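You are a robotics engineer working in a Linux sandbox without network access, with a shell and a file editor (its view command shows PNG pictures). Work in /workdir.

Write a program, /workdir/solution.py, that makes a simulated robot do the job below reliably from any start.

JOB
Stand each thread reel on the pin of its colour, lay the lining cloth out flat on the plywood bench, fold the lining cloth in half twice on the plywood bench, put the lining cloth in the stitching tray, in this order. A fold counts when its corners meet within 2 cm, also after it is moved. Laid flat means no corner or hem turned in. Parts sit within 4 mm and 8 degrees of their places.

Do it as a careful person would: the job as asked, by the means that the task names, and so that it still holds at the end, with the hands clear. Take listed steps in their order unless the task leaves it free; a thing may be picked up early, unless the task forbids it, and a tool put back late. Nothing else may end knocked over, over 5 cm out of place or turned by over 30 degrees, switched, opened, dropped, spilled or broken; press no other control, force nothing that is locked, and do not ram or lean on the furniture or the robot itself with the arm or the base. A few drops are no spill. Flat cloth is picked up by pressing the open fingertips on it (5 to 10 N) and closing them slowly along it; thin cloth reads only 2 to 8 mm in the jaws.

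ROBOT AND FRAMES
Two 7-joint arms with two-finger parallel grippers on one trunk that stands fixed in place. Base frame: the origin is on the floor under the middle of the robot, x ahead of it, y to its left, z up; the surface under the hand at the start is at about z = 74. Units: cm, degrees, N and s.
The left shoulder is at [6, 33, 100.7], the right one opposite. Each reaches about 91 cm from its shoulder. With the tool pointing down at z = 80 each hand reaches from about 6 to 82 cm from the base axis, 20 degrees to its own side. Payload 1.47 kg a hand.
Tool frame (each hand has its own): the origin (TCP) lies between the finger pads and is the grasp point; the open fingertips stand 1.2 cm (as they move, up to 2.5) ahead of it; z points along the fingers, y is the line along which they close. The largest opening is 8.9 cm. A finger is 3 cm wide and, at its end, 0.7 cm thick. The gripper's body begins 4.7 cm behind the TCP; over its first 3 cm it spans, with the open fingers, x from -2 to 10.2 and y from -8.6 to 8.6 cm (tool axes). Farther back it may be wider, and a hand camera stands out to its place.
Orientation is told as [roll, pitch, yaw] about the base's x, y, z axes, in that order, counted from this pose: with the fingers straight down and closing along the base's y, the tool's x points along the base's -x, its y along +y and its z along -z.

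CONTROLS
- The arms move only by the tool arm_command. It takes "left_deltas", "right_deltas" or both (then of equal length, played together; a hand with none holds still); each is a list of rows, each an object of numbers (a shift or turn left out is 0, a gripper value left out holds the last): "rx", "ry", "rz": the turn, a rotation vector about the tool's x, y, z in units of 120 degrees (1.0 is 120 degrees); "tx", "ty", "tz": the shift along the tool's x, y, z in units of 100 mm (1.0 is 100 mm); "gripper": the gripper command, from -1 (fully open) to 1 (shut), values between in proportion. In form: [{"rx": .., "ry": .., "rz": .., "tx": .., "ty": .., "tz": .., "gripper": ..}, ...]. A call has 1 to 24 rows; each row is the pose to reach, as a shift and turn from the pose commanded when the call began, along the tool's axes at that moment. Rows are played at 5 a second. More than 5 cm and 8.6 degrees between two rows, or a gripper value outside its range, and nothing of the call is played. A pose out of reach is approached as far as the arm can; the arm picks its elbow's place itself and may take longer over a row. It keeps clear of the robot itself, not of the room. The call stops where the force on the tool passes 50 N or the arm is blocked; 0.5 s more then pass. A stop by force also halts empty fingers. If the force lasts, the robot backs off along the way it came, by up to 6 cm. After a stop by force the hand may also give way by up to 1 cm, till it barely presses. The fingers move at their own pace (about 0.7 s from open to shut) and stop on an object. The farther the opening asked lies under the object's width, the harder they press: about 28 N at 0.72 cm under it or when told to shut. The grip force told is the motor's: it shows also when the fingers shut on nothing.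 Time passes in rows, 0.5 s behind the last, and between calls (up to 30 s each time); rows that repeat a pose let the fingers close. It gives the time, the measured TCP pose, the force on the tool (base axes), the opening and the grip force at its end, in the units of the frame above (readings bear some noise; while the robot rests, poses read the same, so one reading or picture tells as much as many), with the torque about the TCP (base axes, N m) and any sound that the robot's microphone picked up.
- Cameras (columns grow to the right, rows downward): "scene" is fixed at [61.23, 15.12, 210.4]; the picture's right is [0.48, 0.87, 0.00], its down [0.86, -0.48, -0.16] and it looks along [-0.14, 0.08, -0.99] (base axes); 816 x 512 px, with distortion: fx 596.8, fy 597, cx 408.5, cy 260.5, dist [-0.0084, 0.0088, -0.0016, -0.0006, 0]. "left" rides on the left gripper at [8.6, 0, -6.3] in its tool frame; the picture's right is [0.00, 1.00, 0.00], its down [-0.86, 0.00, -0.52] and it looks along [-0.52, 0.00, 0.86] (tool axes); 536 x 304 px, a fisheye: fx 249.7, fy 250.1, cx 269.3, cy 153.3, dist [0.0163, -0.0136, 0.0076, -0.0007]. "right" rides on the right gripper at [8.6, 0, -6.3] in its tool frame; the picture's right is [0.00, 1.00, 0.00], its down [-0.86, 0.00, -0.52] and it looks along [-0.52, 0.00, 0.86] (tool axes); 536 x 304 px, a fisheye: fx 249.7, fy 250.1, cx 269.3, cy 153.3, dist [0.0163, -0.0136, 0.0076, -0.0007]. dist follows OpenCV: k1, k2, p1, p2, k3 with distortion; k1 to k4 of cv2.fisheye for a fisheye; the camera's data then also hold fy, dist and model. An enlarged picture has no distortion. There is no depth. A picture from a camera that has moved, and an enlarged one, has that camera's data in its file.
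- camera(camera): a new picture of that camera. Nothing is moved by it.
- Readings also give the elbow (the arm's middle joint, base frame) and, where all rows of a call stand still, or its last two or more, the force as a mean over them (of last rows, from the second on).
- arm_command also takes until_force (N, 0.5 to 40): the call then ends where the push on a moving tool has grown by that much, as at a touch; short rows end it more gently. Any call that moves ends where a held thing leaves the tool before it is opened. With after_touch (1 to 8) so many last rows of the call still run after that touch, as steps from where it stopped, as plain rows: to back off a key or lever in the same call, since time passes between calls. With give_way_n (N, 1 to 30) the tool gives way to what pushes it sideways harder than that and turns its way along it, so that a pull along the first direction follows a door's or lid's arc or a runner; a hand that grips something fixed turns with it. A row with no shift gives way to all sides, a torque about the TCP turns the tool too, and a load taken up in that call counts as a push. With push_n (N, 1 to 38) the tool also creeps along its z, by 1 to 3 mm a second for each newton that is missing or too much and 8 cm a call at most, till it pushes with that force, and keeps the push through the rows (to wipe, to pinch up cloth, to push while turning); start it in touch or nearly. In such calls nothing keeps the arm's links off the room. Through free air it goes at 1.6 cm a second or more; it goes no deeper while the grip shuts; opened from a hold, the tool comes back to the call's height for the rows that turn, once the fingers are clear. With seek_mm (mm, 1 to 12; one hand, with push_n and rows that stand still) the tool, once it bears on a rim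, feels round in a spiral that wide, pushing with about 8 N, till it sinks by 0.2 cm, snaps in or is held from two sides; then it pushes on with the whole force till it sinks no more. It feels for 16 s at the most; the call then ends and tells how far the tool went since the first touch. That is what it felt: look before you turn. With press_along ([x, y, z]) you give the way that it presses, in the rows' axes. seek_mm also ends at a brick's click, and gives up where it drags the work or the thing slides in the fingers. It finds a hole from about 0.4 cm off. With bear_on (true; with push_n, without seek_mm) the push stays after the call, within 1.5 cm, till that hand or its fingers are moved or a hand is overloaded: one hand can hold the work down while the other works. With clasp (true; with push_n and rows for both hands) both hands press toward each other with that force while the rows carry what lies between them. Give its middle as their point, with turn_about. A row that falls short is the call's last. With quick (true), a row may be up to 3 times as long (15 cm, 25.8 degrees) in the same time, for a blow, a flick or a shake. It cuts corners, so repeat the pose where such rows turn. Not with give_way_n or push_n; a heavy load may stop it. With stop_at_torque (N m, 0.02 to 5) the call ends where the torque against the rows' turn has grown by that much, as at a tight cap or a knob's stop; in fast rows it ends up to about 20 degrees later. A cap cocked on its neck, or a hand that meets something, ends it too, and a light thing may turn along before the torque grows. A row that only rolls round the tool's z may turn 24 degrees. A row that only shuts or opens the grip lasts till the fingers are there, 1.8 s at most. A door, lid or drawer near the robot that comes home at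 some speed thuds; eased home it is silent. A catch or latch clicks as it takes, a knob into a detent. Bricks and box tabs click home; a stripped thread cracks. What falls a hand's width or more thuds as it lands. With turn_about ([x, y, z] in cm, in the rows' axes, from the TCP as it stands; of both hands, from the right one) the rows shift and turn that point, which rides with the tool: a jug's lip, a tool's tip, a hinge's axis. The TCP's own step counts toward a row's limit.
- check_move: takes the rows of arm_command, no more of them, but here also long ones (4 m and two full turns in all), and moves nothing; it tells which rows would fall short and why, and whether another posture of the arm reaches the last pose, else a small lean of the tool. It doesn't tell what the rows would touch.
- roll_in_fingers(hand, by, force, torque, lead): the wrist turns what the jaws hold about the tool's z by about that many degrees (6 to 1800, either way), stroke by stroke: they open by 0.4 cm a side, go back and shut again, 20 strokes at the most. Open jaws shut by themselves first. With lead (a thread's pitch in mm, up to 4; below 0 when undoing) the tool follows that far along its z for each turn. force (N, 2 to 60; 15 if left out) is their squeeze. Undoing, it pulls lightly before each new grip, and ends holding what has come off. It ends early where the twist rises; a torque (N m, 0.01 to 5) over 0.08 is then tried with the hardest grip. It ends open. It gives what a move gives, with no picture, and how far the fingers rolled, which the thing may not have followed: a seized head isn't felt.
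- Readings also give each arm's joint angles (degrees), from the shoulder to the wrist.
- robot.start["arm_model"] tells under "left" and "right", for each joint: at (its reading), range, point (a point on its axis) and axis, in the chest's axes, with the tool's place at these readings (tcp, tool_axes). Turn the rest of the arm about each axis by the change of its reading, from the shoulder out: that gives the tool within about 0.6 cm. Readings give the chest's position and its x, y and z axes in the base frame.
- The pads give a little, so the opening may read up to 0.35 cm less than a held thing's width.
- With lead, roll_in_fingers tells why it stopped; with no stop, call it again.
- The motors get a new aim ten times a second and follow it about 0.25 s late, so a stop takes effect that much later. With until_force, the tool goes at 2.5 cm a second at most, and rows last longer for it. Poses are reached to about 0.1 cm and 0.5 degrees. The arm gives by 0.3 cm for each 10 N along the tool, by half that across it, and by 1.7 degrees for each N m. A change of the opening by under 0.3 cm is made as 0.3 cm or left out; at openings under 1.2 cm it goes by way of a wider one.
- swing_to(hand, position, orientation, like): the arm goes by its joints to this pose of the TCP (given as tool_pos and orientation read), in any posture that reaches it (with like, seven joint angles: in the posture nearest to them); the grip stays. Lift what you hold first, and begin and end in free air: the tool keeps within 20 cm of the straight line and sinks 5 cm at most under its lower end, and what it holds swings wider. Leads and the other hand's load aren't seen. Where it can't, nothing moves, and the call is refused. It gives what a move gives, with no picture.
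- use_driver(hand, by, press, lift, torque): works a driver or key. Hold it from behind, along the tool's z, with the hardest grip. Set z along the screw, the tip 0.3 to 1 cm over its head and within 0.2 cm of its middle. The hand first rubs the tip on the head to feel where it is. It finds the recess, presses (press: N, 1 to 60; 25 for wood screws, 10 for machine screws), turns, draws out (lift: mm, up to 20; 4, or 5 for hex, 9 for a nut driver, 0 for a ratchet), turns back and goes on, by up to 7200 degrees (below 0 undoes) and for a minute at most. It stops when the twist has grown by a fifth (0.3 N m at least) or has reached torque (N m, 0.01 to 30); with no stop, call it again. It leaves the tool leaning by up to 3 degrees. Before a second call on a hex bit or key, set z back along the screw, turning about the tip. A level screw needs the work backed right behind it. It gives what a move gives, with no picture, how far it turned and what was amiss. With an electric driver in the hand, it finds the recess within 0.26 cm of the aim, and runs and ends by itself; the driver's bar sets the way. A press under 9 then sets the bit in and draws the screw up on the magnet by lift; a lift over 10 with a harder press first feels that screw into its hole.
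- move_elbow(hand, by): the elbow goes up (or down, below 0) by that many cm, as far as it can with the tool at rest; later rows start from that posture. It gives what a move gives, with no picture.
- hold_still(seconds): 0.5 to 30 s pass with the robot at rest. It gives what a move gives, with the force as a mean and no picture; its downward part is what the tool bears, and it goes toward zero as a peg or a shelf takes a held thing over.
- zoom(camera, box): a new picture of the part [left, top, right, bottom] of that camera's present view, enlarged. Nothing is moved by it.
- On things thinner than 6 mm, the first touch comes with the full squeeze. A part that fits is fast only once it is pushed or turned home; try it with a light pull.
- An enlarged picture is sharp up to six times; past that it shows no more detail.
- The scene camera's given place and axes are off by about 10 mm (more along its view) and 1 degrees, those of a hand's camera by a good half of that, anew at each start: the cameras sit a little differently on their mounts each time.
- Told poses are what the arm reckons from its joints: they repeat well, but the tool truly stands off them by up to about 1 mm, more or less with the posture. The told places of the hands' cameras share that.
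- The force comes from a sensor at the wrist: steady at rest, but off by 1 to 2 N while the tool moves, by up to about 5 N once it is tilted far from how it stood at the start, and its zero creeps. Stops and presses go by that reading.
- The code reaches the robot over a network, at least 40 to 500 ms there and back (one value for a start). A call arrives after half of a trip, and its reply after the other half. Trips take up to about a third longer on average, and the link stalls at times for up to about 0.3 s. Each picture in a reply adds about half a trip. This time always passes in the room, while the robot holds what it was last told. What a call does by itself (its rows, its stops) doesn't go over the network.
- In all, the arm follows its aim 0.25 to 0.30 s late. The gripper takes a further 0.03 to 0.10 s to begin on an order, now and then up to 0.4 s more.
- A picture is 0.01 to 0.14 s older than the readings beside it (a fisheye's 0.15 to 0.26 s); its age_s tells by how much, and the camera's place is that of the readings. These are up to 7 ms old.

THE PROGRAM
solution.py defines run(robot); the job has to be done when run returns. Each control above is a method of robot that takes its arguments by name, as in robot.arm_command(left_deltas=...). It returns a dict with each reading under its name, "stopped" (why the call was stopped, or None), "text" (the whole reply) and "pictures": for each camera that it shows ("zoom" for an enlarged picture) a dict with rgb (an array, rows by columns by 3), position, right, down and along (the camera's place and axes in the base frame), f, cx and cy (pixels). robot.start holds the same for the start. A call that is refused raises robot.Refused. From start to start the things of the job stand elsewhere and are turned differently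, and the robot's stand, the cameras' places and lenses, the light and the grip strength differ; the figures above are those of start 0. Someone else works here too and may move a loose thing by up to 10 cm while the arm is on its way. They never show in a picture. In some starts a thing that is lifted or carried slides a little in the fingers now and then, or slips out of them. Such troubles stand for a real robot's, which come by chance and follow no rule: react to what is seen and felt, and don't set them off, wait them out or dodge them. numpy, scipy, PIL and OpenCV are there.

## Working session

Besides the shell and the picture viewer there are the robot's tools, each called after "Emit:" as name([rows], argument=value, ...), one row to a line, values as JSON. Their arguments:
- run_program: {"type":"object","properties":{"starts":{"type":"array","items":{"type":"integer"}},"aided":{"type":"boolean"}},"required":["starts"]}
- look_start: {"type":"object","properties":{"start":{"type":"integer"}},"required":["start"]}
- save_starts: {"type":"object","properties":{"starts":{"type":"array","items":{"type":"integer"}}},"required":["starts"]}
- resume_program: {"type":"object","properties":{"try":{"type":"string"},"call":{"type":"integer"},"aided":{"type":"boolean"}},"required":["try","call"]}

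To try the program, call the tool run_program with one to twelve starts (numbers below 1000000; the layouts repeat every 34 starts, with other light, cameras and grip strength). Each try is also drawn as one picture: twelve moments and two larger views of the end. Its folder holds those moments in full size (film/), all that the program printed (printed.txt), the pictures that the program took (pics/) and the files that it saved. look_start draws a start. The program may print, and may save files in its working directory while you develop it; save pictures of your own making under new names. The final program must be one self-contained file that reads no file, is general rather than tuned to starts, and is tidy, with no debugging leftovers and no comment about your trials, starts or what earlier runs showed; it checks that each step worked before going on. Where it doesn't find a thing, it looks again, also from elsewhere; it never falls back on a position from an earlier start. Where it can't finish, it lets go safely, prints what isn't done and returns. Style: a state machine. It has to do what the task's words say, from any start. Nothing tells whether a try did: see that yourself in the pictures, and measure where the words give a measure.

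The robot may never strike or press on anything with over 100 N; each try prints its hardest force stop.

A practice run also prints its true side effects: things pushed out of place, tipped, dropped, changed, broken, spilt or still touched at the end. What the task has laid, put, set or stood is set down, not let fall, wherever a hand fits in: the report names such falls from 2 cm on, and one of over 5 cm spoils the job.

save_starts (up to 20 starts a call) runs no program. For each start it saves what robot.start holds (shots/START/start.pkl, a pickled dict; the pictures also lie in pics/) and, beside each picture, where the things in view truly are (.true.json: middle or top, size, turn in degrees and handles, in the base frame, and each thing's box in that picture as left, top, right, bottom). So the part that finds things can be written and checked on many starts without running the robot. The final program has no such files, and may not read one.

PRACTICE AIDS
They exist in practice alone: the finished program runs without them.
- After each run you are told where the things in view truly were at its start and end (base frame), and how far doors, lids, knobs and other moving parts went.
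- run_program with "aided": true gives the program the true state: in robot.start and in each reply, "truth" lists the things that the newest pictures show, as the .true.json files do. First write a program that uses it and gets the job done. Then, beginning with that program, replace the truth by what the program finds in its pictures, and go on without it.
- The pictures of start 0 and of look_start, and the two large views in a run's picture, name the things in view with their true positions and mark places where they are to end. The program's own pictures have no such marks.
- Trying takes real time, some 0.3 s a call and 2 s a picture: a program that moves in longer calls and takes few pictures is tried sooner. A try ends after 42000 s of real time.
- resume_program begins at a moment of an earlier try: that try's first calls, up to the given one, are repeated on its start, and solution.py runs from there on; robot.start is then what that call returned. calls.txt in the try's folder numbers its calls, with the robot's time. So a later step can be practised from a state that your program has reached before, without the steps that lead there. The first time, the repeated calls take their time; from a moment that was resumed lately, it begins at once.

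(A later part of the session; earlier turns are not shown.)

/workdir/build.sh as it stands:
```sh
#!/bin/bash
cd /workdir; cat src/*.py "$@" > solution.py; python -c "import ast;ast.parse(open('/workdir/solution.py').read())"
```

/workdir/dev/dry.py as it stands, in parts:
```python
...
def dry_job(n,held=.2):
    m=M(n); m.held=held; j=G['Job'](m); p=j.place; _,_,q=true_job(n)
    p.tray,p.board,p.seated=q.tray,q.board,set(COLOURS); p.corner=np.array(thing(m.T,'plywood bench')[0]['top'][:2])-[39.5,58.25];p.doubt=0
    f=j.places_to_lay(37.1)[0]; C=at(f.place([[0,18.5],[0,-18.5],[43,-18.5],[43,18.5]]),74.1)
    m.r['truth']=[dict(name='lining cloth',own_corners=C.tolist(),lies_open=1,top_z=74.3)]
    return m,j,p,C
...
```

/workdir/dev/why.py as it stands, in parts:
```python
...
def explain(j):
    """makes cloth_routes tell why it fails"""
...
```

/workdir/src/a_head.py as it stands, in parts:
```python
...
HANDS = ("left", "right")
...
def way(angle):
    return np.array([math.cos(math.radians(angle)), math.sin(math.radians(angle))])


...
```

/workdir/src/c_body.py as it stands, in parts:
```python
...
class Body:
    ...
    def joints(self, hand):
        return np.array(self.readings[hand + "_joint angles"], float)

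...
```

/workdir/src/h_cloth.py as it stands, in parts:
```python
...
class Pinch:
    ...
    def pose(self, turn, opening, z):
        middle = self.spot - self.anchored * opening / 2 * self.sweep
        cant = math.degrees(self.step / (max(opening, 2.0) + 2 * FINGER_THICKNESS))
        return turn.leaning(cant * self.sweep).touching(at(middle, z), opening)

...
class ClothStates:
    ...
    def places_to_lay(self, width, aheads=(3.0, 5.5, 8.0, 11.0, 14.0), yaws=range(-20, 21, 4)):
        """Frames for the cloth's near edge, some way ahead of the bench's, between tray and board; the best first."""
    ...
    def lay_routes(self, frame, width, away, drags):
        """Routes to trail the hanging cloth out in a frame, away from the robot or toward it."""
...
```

```bash
cd /workdir; for d in runs/03[2-5]_start*; do n=$(grep -n -m1 "no way to lay" $d/log.txt | cut -d: -f1); [ -n "$n" ] && { echo $d; grep -m1 "PLACE" <(tac $d/log.txt) | cut -c1-200; head -$n $d/log.txt | grep -vE "^      C|SHARE" | tail -9 | cut -c1-260; }; done; sed -n 1,60p dev/dry.py | cut -c1-180; cat dev/dry7.py | cut -c1-200
```

```text
runs/032_start66
PLACE [ 25.  -42.5] Frame(centre=array([ 52.98, -10.49]), yaw=np.float64(7.285216411097437)) Frame(centre=array([47.5, 54.5]), yaw=np.float64(3.0)) {'blue': array([38.07, 60.85, 79.59]), 'pink': array
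  TRAIL hands 2 dir -176 run 44 right [36.57 12.23 74.4 ] h-85 l[0. 0.] left [34.21 45.46 74.4 ] h92 l[0. 0.]
  #113 [281.0s real 768 cpu 21] arm_c  L [ 76.18  48.18 116.57] h92 l[35.  8.] w0.08 F[0.1 0.8 0.3] T[ 0.02 -0.14  0.04] R [ 77.96  13.72 115.89] h-85 l[66. 43.] w0.15 F[ 0.4  0.2 -0.3] T[-0.02 -0.1  -0.03]
  #114 [284.3s real 783 cpu 21] arm_c  L [56.74 47.11 98.84] h91 l[10.  3.] w0.0 F[0.3 0.1 0.2] T[ 0.03 -0.02 -0.  ] R [58.67 13.29 98.93] h-85 l[24. 17.] w0.15 F[0.3 0.2 0.2] T[-0.01  0.01 -0.01]
        stopped in row 12 (left hand): the held thing left the tool; the commanded pose is now the measured one
SETBACK stopped in row 12 (left hand): the held thing left the tool; the commanded pose is now the measured one
STATE recover_cloth
STATE lay_cloth
  #115 [286.9s real 794 cpu 21] swing  L [ 20.98  59.02 100.96] h45 l[-0.  0.] w0.0 F[ 0.1 -0.1  0.2] T[ 0.02 -0.01  0.  ] dq 90 off 1.9
SETBACK there is no way to lay the lining cloth down
runs/032_start68
PLACE [ 19.5 -27.5] Frame(centre=array([53.3 ,  0.81]), yaw=np.float64(207.2030382515776)) Frame(centre=array([40.5, 67.5]), yaw=np.float64(174.0)) {'blue': array([54.21, 77.16, 79.6 ]), 'black': arra
  PINCH right spot [65.81 28.77] in 146 ridge False open 5.5 F 10.0 h56 lean [24. 35.] -> w 0.16
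  PINCH left spot [63.22 61.73] in -174 ridge False open 5.5 F 10.0 h96 lean [-0.  0.] -> w 1.2
  #110 [241.7s real 693 cpu 20] arm_c  L [ 53.84  57.76 124.63] h90 l[16.  9.] w0.0 F[0.1 0.1 0. ] T[ 0.02 -0.01  0.  ] R [ 53.32  26.79 124.63] h50 l[33. 42.] w0.16 F[ 0.1 -0.6 -0.7] T[ 0.07  0.07 -0.02]
        stopped in row 13 (left hand): the held thing left the tool; the commanded pose is now the measured one
SETBACK stopped in row 13 (left hand): the held thing left the tool; the commanded pose is now the measured one
STATE recover_cloth
STATE lay_cloth
  #111 [244.0s real 702 cpu 20] swing  L [ 20.92  58.96 101.  ] h45 l[ 0. -0.] w0.0 F[ 0.3  0.3 -0.1] T[ 0.03 -0.06 -0.01] dq 77 off 1.9
SETBACK there is no way to lay the lining cloth down
runs/033_start66
PLACE [ 25.  -42.5] Frame(centre=array([ 53.02, -10.46]), yaw=np.float64(7.383594058500443)) Frame(centre=array([47.5, 54.5]), yaw=np.float64(3.0)) {'blue': array([38.05, 60.83, 79.6 ]), 'pink': array
  PINCH right spot [42.58 14.06] in 49 ridge False open 4.7 F 10.0 h139 lean [-0.  0.] -> w 0.21
  PINCH left spot [67.08 13.61] in 114 ridge False open 4.7 F 10.0 h24 lean [0. 0.] -> w 0.25
  #91 [217.6s real 666 cpu 17] arm_c  L [ 54.16  43.03 124.37] h90 l[6. 1.] w0.21 F[ 0.1 -1.5  0.2] T[-0.01 -0.13  0.01] R [ 53.15  16.11 124.87] h230 l[29. 30.] w0.21 F[ 0.5  2.2 -0.4] T[-0.07  0.03 -0.06]
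  #92 [218.9s real 671 cpu 17] move_ {'by': 12.0} R [ 53.14  16.14 124.85] h230 l[29. 30.] w0.21 F[ 0.1  1.7 -0.1] T[-0.03  0.03 -0.04]
        right hand out of reach, approached as far as the arm can: row 1
  #93 [220.3s real 679 cpu 17] arm_c {'until_force': 2.5} L [ 54.12  43.58 124.35] h90 l[6. 1.] w0.25 F[ 0.3 -1.6  0.2] T[ 0.03 -0.1   0.  ] R [ 53.12  15.5  124.85] h231 l[29. 31.] w0.21 F[-0.2  2.   0. ] T[-0.02  0.02 -0.05]
        stopped in row 1 (right hand): the force on the tool changed by as much as was asked; the commanded pose now lies on the row's line, as far along as the tool got
STATE lay_cloth
SETBACK there is no way to lay the lining cloth down
runs/033_start68
PLACE [ 20.  -27.5] Frame(centre=array([53.36,  0.85]), yaw=np.float64(207.1504909343901)) Frame(centre=array([40.5, 67.5]), yaw=np.float64(174.0)) {'blue': array([54.4 , 77.21, 79.6 ]), 'black': arra
  PINCH right spot [58.82 26.84] in 147 ridge False open 6.3 F 10.0 h-123 lean [15. 23.] -> w 0.16
  PINCH left spot [55.3  58.56] in -172 ridge False open 6.3 F 10.0 h98 lean [-0.  0.] -> w 0.2
  #70 [142.5s real 374 cpu 19] arm_c  L [ 54.    57.43 124.58] h90 l[16.  8.] w0.2 F[ 0.2  0.1 -0.9] T[ 0.03 -0.02 -0.01] R [ 53.52  26.49 124.72] h-130 l[34. 42.] w0.16 F[-0.1 -0.2 -0.4] T[-0.01 -0.03 -0.02]
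  #71 [143.6s real 381 cpu 19] move_ {'by': 12.0} R [ 53.58  26.49 124.65] h-130 l[34. 42.] w0.16 F[ 0.  -0.4 -0.2] T[-0.05 -0.04 -0.02]
        right hand out of reach, approached as far as the arm can: row 1
  #72 [145.4s real 390 cpu 19] arm_c {'until_force': 2.5} L [ 54.08  59.56 124.63] h90 l[16.  8.] w0.2 F[ 0.  -0.6  0. ] T[-0.   -0.05 -0.  ] R [ 53.49  24.34 124.73] h-130 l[34. 42.] w0.16 F[0.1 0.6 0.2] T[-0.06  0.02 -0.02]
        stopped in row 1 (left hand): the force on the tool changed by as much as was asked; the commanded pose now lies on the row's line, as far along as the tool got
STATE lay_cloth
SETBACK there is no way to lay the lining cloth down
runs/034_start47
PLACE [ 25.  -52.5] Frame(centre=array([ 56.25, -23.72]), yaw=np.float64(275.75906284745673)) Frame(centre=array([47. , 44.5]), yaw=np.float64(0.0)) {'yellow': array([52.82, 44.3 , 80.5 ]), 'pink': ar
  PINCH right spot [32.59 -3.51] in 93 ridge False open 5.0 F 10.0 h183 lean [-0. -0.] -> w 0.2
  PINCH left spot [31.58 26.15] in -89 ridge False open 5.0 F 10.0 h-179 lean [-0. -0.] -> w 0.17
  #258 [638.1s real 2160 cpu 33] arm_c  L [ 53.49  31.66 124.8 ] h-180 l[25. -1.] w0.17 F[ 0.4  0.4 -0.1] T[ 0.1   0.05 -0.02] R [ 53.88   0.77 124.84] h180 l[19. 14.] w0.2 F[ 1.1  0.  -0.3] T[-0.01  0.17  0.  ]
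  #259 [639.3s real 2165 cpu 33] move_ {'by': 12.0} L [ 53.48  31.67 124.75] h-180 l[25. -1.] w0.17 F[0.4 0.1 0.2] T[ 0.07  0.08 -0.02]
        left hand out of reach, approached as far as the arm can: row 1
  #260 [640.9s real 2172 cpu 33] arm_c {'until_force': 2.5} L [ 53.51  32.89 124.8 ] h-180 l[25. -2.] w0.17 F[ 0.3 -1.7 -0.1] T[ 0.13  0.08 -0.02] R [ 53.75  -0.44 124.88] h180 l[19. 14.] w0.2 F[ 0.7  2.4 -0.2] T[0.02 0.08 0.03]
        stopped in row 1 (left hand): the force on the tool changed by as much as was asked; the commanded pose now lies on the row's line, as far along as the tool got
STATE lay_cloth
SETBACK there is no way to lay the lining cloth down
runs/034_start60
PLACE [ 25.  -52.5] Frame(centre=array([ 57.66, -25.63]), yaw=np.float64(322.3975679778282)) Frame(centre=array([44. , 45.5]), yaw=np.float64(165.0)) {'white': array([58.06, 55.57, 79.6 ]), 'black': a
  PINCH right spot [29.9   1.92] in 91 ridge False open 5.0 F 10.0 h181 lean [-0. -0.] -> w 0.21
  PINCH left spot [29.13 31.69] in -92 ridge False open 5.0 F 10.0 h-182 lean [-7.  0.] -> w 0.21
  #146 [367.1s real 1001 cpu 22] arm_c  L [ 51.    33.64 124.86] h-180 l[25.  0.] w0.21 F[ 0.1 -0.9  1.5] T[-0.08  0.13 -0.02] R [ 51.2   2.8 124.8] h180 l[19. 15.] w0.21 F[-0.1  1.1 -1. ] T[ 0.14 -0.06  0.  ]
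  #147 [368.5s real 1009 cpu 22] move_ {'by': 12.0} L [ 51.    33.64 124.82] h-180 l[25.  0.] w0.21 F[ 0.  -0.4  1.4] T[-0.03  0.11 -0.01]
        left hand out of reach, approached as far as the arm can: row 1
  #148 [369.9s real 1017 cpu 22] arm_c {'until_force': 2.5} L [ 51.    33.88 124.79] h-180 l[25.  0.] w0.21 F[ 0.2 -2.8  1.2] T[-0.07  0.13  0.01] R [ 51.16   2.58 124.83] h180 l[19. 15.] w0.21 F[-0.1  2.8 -0.8] T[ 0.09 -0.04 -0.02]
        stopped in row 1 (left hand): the force on the tool changed by as much as was asked; the commanded pose now lies on the row's line, as far along as the tool got
STATE lay_cloth
SETBACK there is no way to lay the lining cloth down
runs/034_start77
PLACE [ 24.5 -62.5] Frame(centre=array([ 55.49, -35.99]), yaw=np.float64(105.61557264278453)) Frame(centre=array([44. , 35.5]), yaw=np.float64(177.0)) {'yellow': array([49.89, 34.5 , 80.5 ]), 'pink': 
  #75 [166.1s real 460 cpu 13] arm_c  L [35.27 22.79 76.53] h-187 l[ 7. -1.] w5.04 F[0.5 0.7 2.7] T[ 0.09  0.01 -0.02] R [ 36.28 -16.51  76.37] h180 l[-0.  0.] w5.04 F[0.1 0.  1.8] T[-0.01  0.07 -0.01]
  #76 [169.5s real 474 cpu 13] arm_c  L [34.87 20.32 76.74] h-187 l[ 7. -1.] w0.19 F[0.4 0.5 1.5] T[ 0.02  0.01 -0.  ] R [ 36.24 -14.06  76.64] h180 l[-0. -0.] w0.19 F[ 0.1 -0.1  0. ] T[-0.02  0.02 -0.  ]
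  PINCH right spot [ 36.22 -14.04] in 90 ridge False open 5.0 F 10.0 h180 lean [-0. -0.] -> w 0.19
  PINCH left spot [35.18 20.37] in -97 ridge False open 5.0 F 10.0 h-187 lean [ 7. -1.] -> w 0.19
  #77 [173.9s real 501 cpu 13] arm_c  L [ 53.67  21.68 124.59] h-180 l[ 6. -1.] w0.19 F[ 0.1 -0.1  0.1] T[-0.01  0.01  0.02] R [ 53.38  -8.62 124.75] h180 l[11.  6.] w0.19 F[ 1.1  0.1 -0.3] T[-0.    0.16  0.01]
  #78 [176.3s real 511 cpu 13] arm_c {'until_force': 2.5} L [ 53.73  25.16 124.61] h-180 l[ 6. -2.] w0.19 F[ 0.  -1.6  0. ] T[0.04 0.01 0.04] R [ 53.41 -12.12 124.71] h180 l[11.  6.] w0.19 F[ 1.2  1.9 -0.2] T[-0.01  0.19 -0.01]
        stopped in row 2 (right hand): the force on the tool changed by as much as was asked; the commanded pose now lies on the row's line, as far along as the tool got
STATE lay_cloth
SETBACK there is no way to lay the lining cloth down
runs/034_start93
PLACE [ 20. -62.] Frame(centre=array([ 61.78, -39.5 ]), yaw=np.float64(259.7295605260056)) Frame(centre=array([42.5, 36. ]), yaw=np.float64(177.0)) {'pink': array([42.2 , 35.82, 80.5 ]), 'blue': array
  #232 [541.0s real 1885 cpu 28] arm_c  L [29.72 17.81 76.29] h-174 l[ 0. -0.] w5.55 F[-0.9  0.   2.4] T[ 0.03 -0.06  0.  ] R [ 31.29 -16.22  76.3 ] h179 l[0. 0.] w5.55 F[ 0.8 -0.2  3.9] T[-0.09  0.18  0.01]
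  #233 [545.1s real 1908 cpu 28] arm_c  L [29.97 15.11 76.58] h-174 l[ 0. -0.] w0.2 F[-0.3 -0.6  0. ] T[-0.04 -0.07  0.  ] R [ 31.32 -13.56  76.61] h179 l[-0.  0.] w0.2 F[ 1.  -0.3  0.8] T[-0.04  0.17  0.02]
  PINCH right spot [ 31.32 -13.49] in 89 ridge False open 5.5 F 10.0 h179 lean [-0.  0.] -> w 0.2
  PINCH left spot [29.96 15.05] in -84 ridge False open 5.5 F 10.0 h-174 lean [-0. -0.] -> w 0.2
  #234 [548.5s real 1930 cpu 28] arm_c  L [ 51.73  19.09 124.7 ] h-180 l[ 6. -2.] w0.2 F[-0.4 -0.6  0.1] T[-0.05 -0.07 -0.01] R [ 51.48 -11.19 124.72] h180 l[11.  5.] w0.2 F[ 1.  -0.1  0.3] T[-0.04  0.19  0.  ]
  #235 [551.7s real 1950 cpu 28] arm_c {'until_force': 2.5} L [ 51.77  19.32 124.68] h-180 l[ 6. -2.] w0.2 F[-0.6 -2.5 -0.3] T[-0.05 -0.09 -0.02] R [ 51.44 -11.53 124.73] h180 l[11.  5.] w0.2 F[1.1 1.6 0.3] T[-0.07  0.19  0.03]
        stopped in row 1 (left hand): the force on the tool changed by as much as was asked; the commanded pose now lies on the row's line, as far along as the tool got
STATE lay_cloth
SETBACK there is no way to lay the lining cloth down
runs/035_start57
PLACE [ 20.  -67.5] Frame(centre=array([ 47.63, -37.99]), yaw=np.float64(154.42168971914316)) Frame(centre=array([38., 29.]), yaw=np.float64(6.0)) {'white': array([39.14, 41.55, 79.6 ]), 'pink': array
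  PINCH right spot [ 39.81 -11.78] in 6 ridge False open 6.0 F 10.0 h-84 lean [ 0. -0.] -> w 0.2
  PINCH left spot [37.44 21.12] in 5 ridge False open 6.0 F 10.0 h-85 lean [  1. -16.] -> w 0.2
  #148 [342.2s real 870 cpu 18] arm_c  L [ 56.85  21.23 124.6 ] h-90 l[25. -5.] w0.2 F[ 0.1 -0.1  1.6] T[-0.14 -0.03 -0.01] R [ 57.13  -9.25 124.72] h-90 l[17.  8.] w0.2 F[-0.1  1.  -0.2] T[ 0.02  0.14 -0.01]
  #149 [343.2s real 875 cpu 18] move_ {'by': 12.0} L [ 56.85  21.23 124.61] h-90 l[25. -5.] w0.2 F[ 0.1 -0.1  1.6] T[-0.15 -0.03 -0.  ]
        left hand out of reach, approached as far as the arm can: row 1
  #150 [345.0s real 884 cpu 18] arm_c {'until_force': 2.5} L [ 56.77  22.91 124.62] h-90 l[25. -5.] w0.2 F[ 0.  -0.6  1.6] T[-0.12 -0.08 -0.01] R [ 57.19 -10.84 124.75] h-90 l[17.  8.] w0.2 F[-0.3  1.2  0.1] T[ 0.03  0.15 -0.01]
        stopped in row 1 (left hand): the force on the tool changed by as much as was asked; the commanded pose now lies on the row's line, as far along as the tool got
STATE lay_cloth
SETBACK there is no way to lay the lining cloth down
"""runs solution.py's fold state on a kinematic mock with a fake flat cloth"""
from mock import *
import mock
os.makedirs('/workdir/tmp/dry',exist_ok=True); os.chdir('/workdir/tmp/dry')
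G={'__name__':'__main__'}; exec(compile(open('/workdir/solution.py').read(),'solution.py','exec'),G)
class M(Mock):
    def reply(s): return {**s.r,'text':'','pictures':{}}
    def move_elbow(s,**a): Mock.move_elbow(s,**a); s.fix(); return s.reply()
    def swing_to(s,**a): Mock.swing_to(s,**a); s.fix(); return s.reply()
    def fix(s):
        for k,v in s.r.items():
            if isinstance(v,np.ndarray): s.r[k]=v.tolist()
    def hold_still(s,seconds): return s.reply()
    def camera(s,camera): return {**s.reply(),'pictures':s.start['pictures']}
    def arm_command(s,**a):
        for h in HANDS:
            q=np.array([s.r[h+'_joint angles']],float); arm=s.arm[h]; p,A=arm.tool(*arm.links(q))
            for r in a.get(h+'_deltas',[]):
                for _ in range(6): q,_m=arm.step_toward(q,p+A@(10*np.array([r['tx'],r['ty'],r['tz']])),A@turning(120*np.array([r['rx'],r['ry'],r['rz']])))
                if 'gripper' in r: s.r[h+'_width']=max(s.held,(1-r['gripper'])*4.45)
            s.set(h,q[0])
        s.fix(); return s.reply()
def dry_job(n,held=.2):
    m=M(n); m.held=held; j=G['Job'](m); p=j.place; _,_,q=true_job(n)
    p.tray,p.board,p.seated=q.tray,q.board,set(COLOURS); p.corner=np.array(thing(m.T,'plywood bench')[0]['top'][:2])-[39.5,58.25];p.doubt=0
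    f=j.places_to_lay(37.1)[0]; C=at(f.place([[0,18.5],[0,-18.5],[43,-18.5],[43,18.5]]),74.1)
    m.r['truth']=[dict(name='lining cloth',own_corners=C.tolist(),lies_open=1,top_z=74.3)]
    return m,j,p,C
if __name__=='__main__':
    m,j,p,C=dry_job(1); print(j.fold_cloth()); print(open('trials.jsonl').read()[:900])
"""the whole cloth stage on the kinematic mock"""
from why import *
def rect(c,yaw,w,d): return G['Frame'](np.array(c),yaw).place([(0,-w/2),(d,-w/2),(d,w/2),(0,w/2)])
if __name__=='__main__':
  for n in map(int,sys.argv[1:]):
    m,j,p,C=dry_job(n,.3); C=C[:,:2]; out=[n]; t0=time.process_time(); stretchy(j); T=[0]
    def lap(): t=time.process_time(); d=t-max(T[0],t0); T[0]=t; return f'({d:.0f}s)'
    seen=[]; td=j.trail_down; j.trail_down=lambda r,s:(seen.append(r),td(r,s))
    tk=j.take; taken=[]; j.take=lambda r:(taken.append(r),tk(r))[1]
    def tr(): r=seen[-1]; return f'dir{bearing(r[0].keys[-3].tips-r[0].keys[-7].tips):.0f} run{length((r[0].keys[-3].tips-r[0].keys[-7].tips)[:2]):.0f} l{[round(length(x.keys[-3].lean)) for x in r]} f
    try:
        f=j.places_to_lay(37.1)[0]; g=j.places_to_lay(43)[0]; out.append(f'lane {f.centre.round()}/{f.yaw} free {p.bare(f.place(G["filling"]((0,-18.5),(43,18.5)))).min():.1f},{p.bare(g.place(G["fillin
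        if os.environ.get('LIFT','1')=='1':
            pass
            for ks in ((2,3),(0,1))[:int(os.environ.get('HEMS',2))]:
                j.cloth=outline(blunt(C,ks)); park(p); j.lift_cloth(); j.lay_cloth(); out.append(('near ','far ')[ks[0]==0]+tr()+lap())
        j.cloth=outline(C); park(p)
        if j.fold_hanging()!=j.look_at_cloth: raise G['Setback']('NOFOLD1')
        R=seen[-1]; out.append('f1 '+tr()+lap())
        a,b=[r.keys[-3].tips[:2] for r in R]; half=length(a-b)/2+2; back=unit((R[0].keys[-7].tips-R[0].keys[-3].tips)[:2]); hang=R[0].keys[2].tips[2]-76.5
        S=Frame((a+b)/2,bearing(back)).place([(-2.5,-half),(hang,-half),(hang,half),(-2.5,half)]); out[-1]+=f' at{S.mean(0).round()}'
        j.cloth=outline(S); park(p)
        if j.fold_over()!=j.look_at_cloth: raise G['Setback']('NOFOLD2')
        r=taken[-1][0]; out.append(f'f2 {r.hand[0]} l{length(r.keys[1].lean):.0f}'+lap())
        K=Frame(S.mean(0),bearing(-j.crease)).place([(0,-10.75),(half,-10.75),(half,10.75),(0,10.75)])
        j.cloth=outline(K); park(p)
        if j.drag_to_tray()!=j.look_at_cloth: raise G['Setback']('NODRAG')
        r=taken[-1][0]; out.append(f'drag {r.hand[0]} l{length(r.keys[1].lean):.0f} turn{j.entries(r.note[0].spot,j.crease)[0][0]:.0f} top{max(k.tips[2] for k in r.keys[2:-1]):.0f} sw{r.keys[-1].headi
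    except G['Setback'] as e: out.append(repr(e))
    print(*out,sep=' | ',flush=True)
```

```bash
cd /workdir; ./build.sh exp/dbg.py; cd dev; cat > dry11.py <<'E'
from why import *
import json
def load(run,n):
    d=f'/workdir/runs/{run}'; st=int(run.split('start')[1])
    m,j,p,C=dry_job(st%34,.2); c=json.load(open(d+'/calib.json'))
    p.tray=G['Frame'](np.array(c['tray'][:2]),c['tray'][2]); p.board=G['Frame'](np.array(c['board'][:2]),c['board'][2]); p.corner=np.array(c['corner'])
    for l in open(d+'/joints.jsonl'):
        r=json.loads(l)
        if r['n']>n: break
        if 'left_joint angles' in r: R=r
    for h in HANDS: m.set(h,np.array(R[h+'_joint angles']))
    m.fix(); j.body.readings.update(m.r); return m,j,p
if __name__=='__main__':
  for run,n in (('035_start57',150),('033_start66',93),('033_start68',72)):
    m,j,p=load(run,n); print(run,[j.body.joints(h).round() for h in HANDS]); explain(j)
    j.holding={h:(G['Pinch'](np.zeros(2),way(0),5.),j.body.pose(h)) for h in HANDS}
    for f in j.places_to_lay(37.1)[:2]: j.lay_routes(f,33,False,(6.,3.))
E
python dry11.py 2>&1 | cut -c1-260
```

```text
035_start57 [array([-48., -11.,  50.,  87.,  13.,  76., -87.]), array([ 24.,  10.,  -2.,  64.,   1.,  88., 113.])]
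    | left fails leg 2 at [ 69.  24. 122.] reach 1 range 1 [-44.  10.  59.  84. -13.  54. -73.] room -0.5 | right ok 11 | 
    | left fails leg 2 at [ 70.  24. 121.] reach 1 range 1 [-46.   8.  55.  89.   7.  46. -85.] room -0.8 | right ok 13 | 
033_start66 [array([-32.,  10.,  24.,  60.,  -4., 105.,  80.]), array([   5.,   19.,   53.,   73.,  -22.,   54., -174.])]
    | left ok 12 | right fails leg 0 at [ 53.  16. 125.] reach 1 range 0 [   5.   19.   53.   73.  -22.   54. -174.] room 3.2 | 
    | left ok 12 | right fails leg 0 at [ 53.  16. 125.] reach 1 range 0 [   5.   19.   53.   73.  -22.   54. -174.] room 3.2 | 
033_start68 [array([-27.,   8.,  -2.,  66.,   1.,  88.,  60.]), array([ 72.,  24., -31.,  69.,  22.,  37., 168.])]
    | left ok 13 | right fails leg 0 at [ 53.  24. 125.] reach 1 range 0 [ 72.  24. -31.  69.  22.  37. 168.] room 3.2 | 
    | left ok 14 | right fails leg 0 at [ 53.  24. 125.] reach 1 range 0 [ 72.  24. -31.  69.  22.  37. 168.] room 3.2 | 
```

```bash
cd /workdir; cp -r src old/src_054; cat dev/ed.py; cat src/d_view.py | sed -n 1,143p
```

```text
def sub(f,a,b,c=1):
    f='/workdir/'+f; s=open(f).read(); assert a in s,(f,a); open(f,'w').write(s.replace(a,b,c))
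def cut(f,a,b,new):
    f='/workdir/'+f; s=open(f).read(); i=s.index(a); j=s.index(b,i) if b else len(s); open(f,'w').write(s[:i]+new+s[j:])


# ---------------------------------------------------------------- cameras

def tones(rgb):
    """Logarithmic lightness, redness and blueness: a colour cast only shifts them."""
    red, green, blue = np.moveaxis(np.log(np.asarray(rgb, np.float32) + 8.0), -1, 0)
    return np.stack([(red + green + blue) / 3, red - green, blue - green], -1)


class Camera:
    """What is learnt of a camera: the errors of its mount and lens, and the tone in which it sees the bench."""

    def __init__(self, name, picture):
        self.name = name
        self.error = np.zeros(7)  # shift in cm, turn in degrees, focal length in per cent
        self.doubt = np.array([1.0, 1.0, 2.0, 1.0, 1.0, 1.0, 1.0]) * (1.0 if name == "scene" else 0.6)
        self.wood = np.zeros(3, np.float32)
        seen = View(self, picture).tones_at(Grid((28.0, -25.0), (95.0, 45.0), 1.0).points(BENCH_Z))
        seen = seen[(seen[..., 1] < 0.5) & (seen[..., 0] > np.nanpercentile(seen[..., 0], 40))]
        self.wood = np.median(seen, 0)


class Grid:
    """Square cells over a part of the plan; rows run along x and columns along y."""

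    def __init__(self, low, high, cell):
        self.low, self.cell = np.asarray(low, float)[:2], cell
        self.shape = tuple(np.ceil((np.asarray(high)[:2] - self.low) / cell).astype(int))

    def place(self, cells):
        return self.low + np.asarray(cells) * self.cell

    def points(self, z):
        return at(self.place(np.moveaxis(np.indices(self.shape), 0, -1)), z)

    def read(self, values, xy):
        cells = np.moveaxis((np.asarray(xy)[..., :2] - self.low) / self.cell, -1, 0)
        found = ndimage.map_coordinates(values, cells.reshape(2, -1), order=1, mode="nearest")
        return found.reshape(cells.shape[1:])


class View:
    """A picture with its camera's geometry, and balls that cover the arms as they then stood."""

    def __init__(self, camera, picture, balls=()):
        self.camera, self.picture, self.balls = camera, picture, list(balls)
        self.rgb = np.ascontiguousarray(picture["rgb"])
        self.size = np.array(self.rgb.shape[1::-1])
        self.focal = np.array([picture["f"], picture.get("fy", picture["f"])])
        self.middle = np.array([picture["cx"], picture["cy"]])
        self.told_axes = np.column_stack([picture["right"], picture["down"], picture["along"]])

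    @property
    def position(self):
        return self.picture["position"] + self.told_axes @ self.camera.error[:3]

    @property
    def axes(self):
        return self.told_axes @ turning(self.camera.error[3:6])

    def pixels(self, points, anywhere=False):
        """Where points show in the picture; NaN for those outside it."""
        x, y, z = np.moveaxis((np.asarray(points, float) - self.position) @ self.axes, -1, 0)
        radius = np.hypot(x, y) + 1e-9
        angle = np.arctan2(radius, z)
        model = self.picture.get("model")
        if model == "fisheye":
            scale = angle * np.polyval([*self.picture["dist"][3::-1], 1.0], angle ** 2) / radius
            x, y = x * scale, y * scale
        else:
            x, y = x / np.maximum(z, 1e-3), y / np.maximum(z, 1e-3)
            if model:
                k1, k2, p1, p2, k3 = self.picture["dist"]
                r2 = x * x + y * y
                scale = np.polyval([k3, k2, k1, 1.0], r2) + 2 * (p1 * y + p2 * x)
                x, y = x * scale + p2 * r2, y * scale + p1 * r2
        pixels = np.stack([x, y], -1) * self.focal * (1 + self.camera.error[6] / 100) + self.middle
        shown = (angle < 1.05) & ((pixels >= 0) & (pixels <= self.size - 1)).all(-1)
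        return np.where(shown[..., None] | anywhere, pixels, np.nan)

    def tones_at(self, points):
        """The tones seen toward points, counted from the bench's; NaN outside the picture."""
        pixels = self.pixels(points).astype(np.float32)
        lookup = np.nan_to_num(pixels).reshape(-1, pixels.shape[-2], 2)
        rgb = cv2.remap(self.rgb, lookup, None, cv2.INTER_LINEAR).reshape(*pixels.shape[:-1], 3)
        return tones(rgb) - self.camera.wood + 0 * pixels[..., :1]

    def hidden(self, points, more_balls=()):
        """Which points lie behind the arms, or behind more balls."""
        rays = unit(np.asarray(points, float) - self.position).astype(np.float32)
        behind = np.zeros(rays.shape[:-1], bool)
        for middle, radius in self.balls + list(more_balls):
            distance = length(middle - self.position)
            if distance > 2.5 * radius:
                behind |= rays @ unit(middle - self.position).astype(np.float32) > math.cos(radius / distance)
        return behind

    def slant(self, point):
        """How far a point's line of sight runs sideways for each cm of height."""
        return length((self.position - point)[:2]) / (self.position[2] - point[2])

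    def slid(self, points, z):
        """Points moved along their lines of sight to a height."""
        rays = np.asarray(points, float) - self.position
        return self.position + rays * ((z - self.position[2]) / rays[..., 2])[..., None]


def ring_mean(values, inner, outer, cell):
    reach = math.ceil(outer / cell)
    radius = np.hypot(*np.mgrid[-reach:reach + 1, -reach:reach + 1]) * cell
    kernel = ((radius >= inner) & (radius <= outer)).astype(np.float32)
    return cv2.filter2D(np.asarray(values, np.float32), -1, kernel / kernel.sum())


def peaks(score, least, apart):
    """The cells where a score tops its surroundings, best first."""
    cells = np.argwhere((score > least) & (score == ndimage.maximum_filter(score, apart)))
    return cells[np.argsort(-score[tuple(cells.T)])]


def fit_circle(view, centre, radius):
    """Fits the rim of an evenly coloured level disc near a point of its plane. Returns its middle,
    its radius and the share of the rim that is seen."""
    z, middle, rays = centre[2], np.array(centre[:2]), spokes(64)
    for span in (0.3 * radius, 0.18 * radius):
        radii = radius + np.linspace(-span, span, 41)
        seen = view.tones_at(at(middle + rays[:, None] * radii[:, None], z))
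        change = length(ndimage.gaussian_filter1d(seen * [1.0, 2.0, 2.0], 2.0, axis=1, order=1, mode="nearest"))
        shown = np.isfinite(change).all(1)
        if shown.sum() < 32:
            return np.array(centre), radius, 0.0
        change = change[shown]
        near = np.abs(np.arange(41) - change.argmax(1)[:, None]) <= 8
        weights = np.maximum(change - 0.6 * change.max(1, keepdims=True), 1e-9) * near
        rim = middle + rays[shown] * (weights @ radii / weights.sum(1))[:, None]
        for tolerance in (0.3, 0.2, 0.1, 0.06, 0.05, 0.05):
            misses = length(rim - middle) - radius
            trust = 1 / (1 + (misses / tolerance) ** 2)
            slopes = np.column_stack([unit(rim - middle), np.ones(len(rim))])
            step = np.linalg.lstsq(slopes * trust[:, None], misses * trust, rcond=None)[0]
            middle, radius = middle + step[:2], radius + step[2]
    return at(middle, z), radius, np.sum(np.abs(misses) < 0.1) / len(rays)
```

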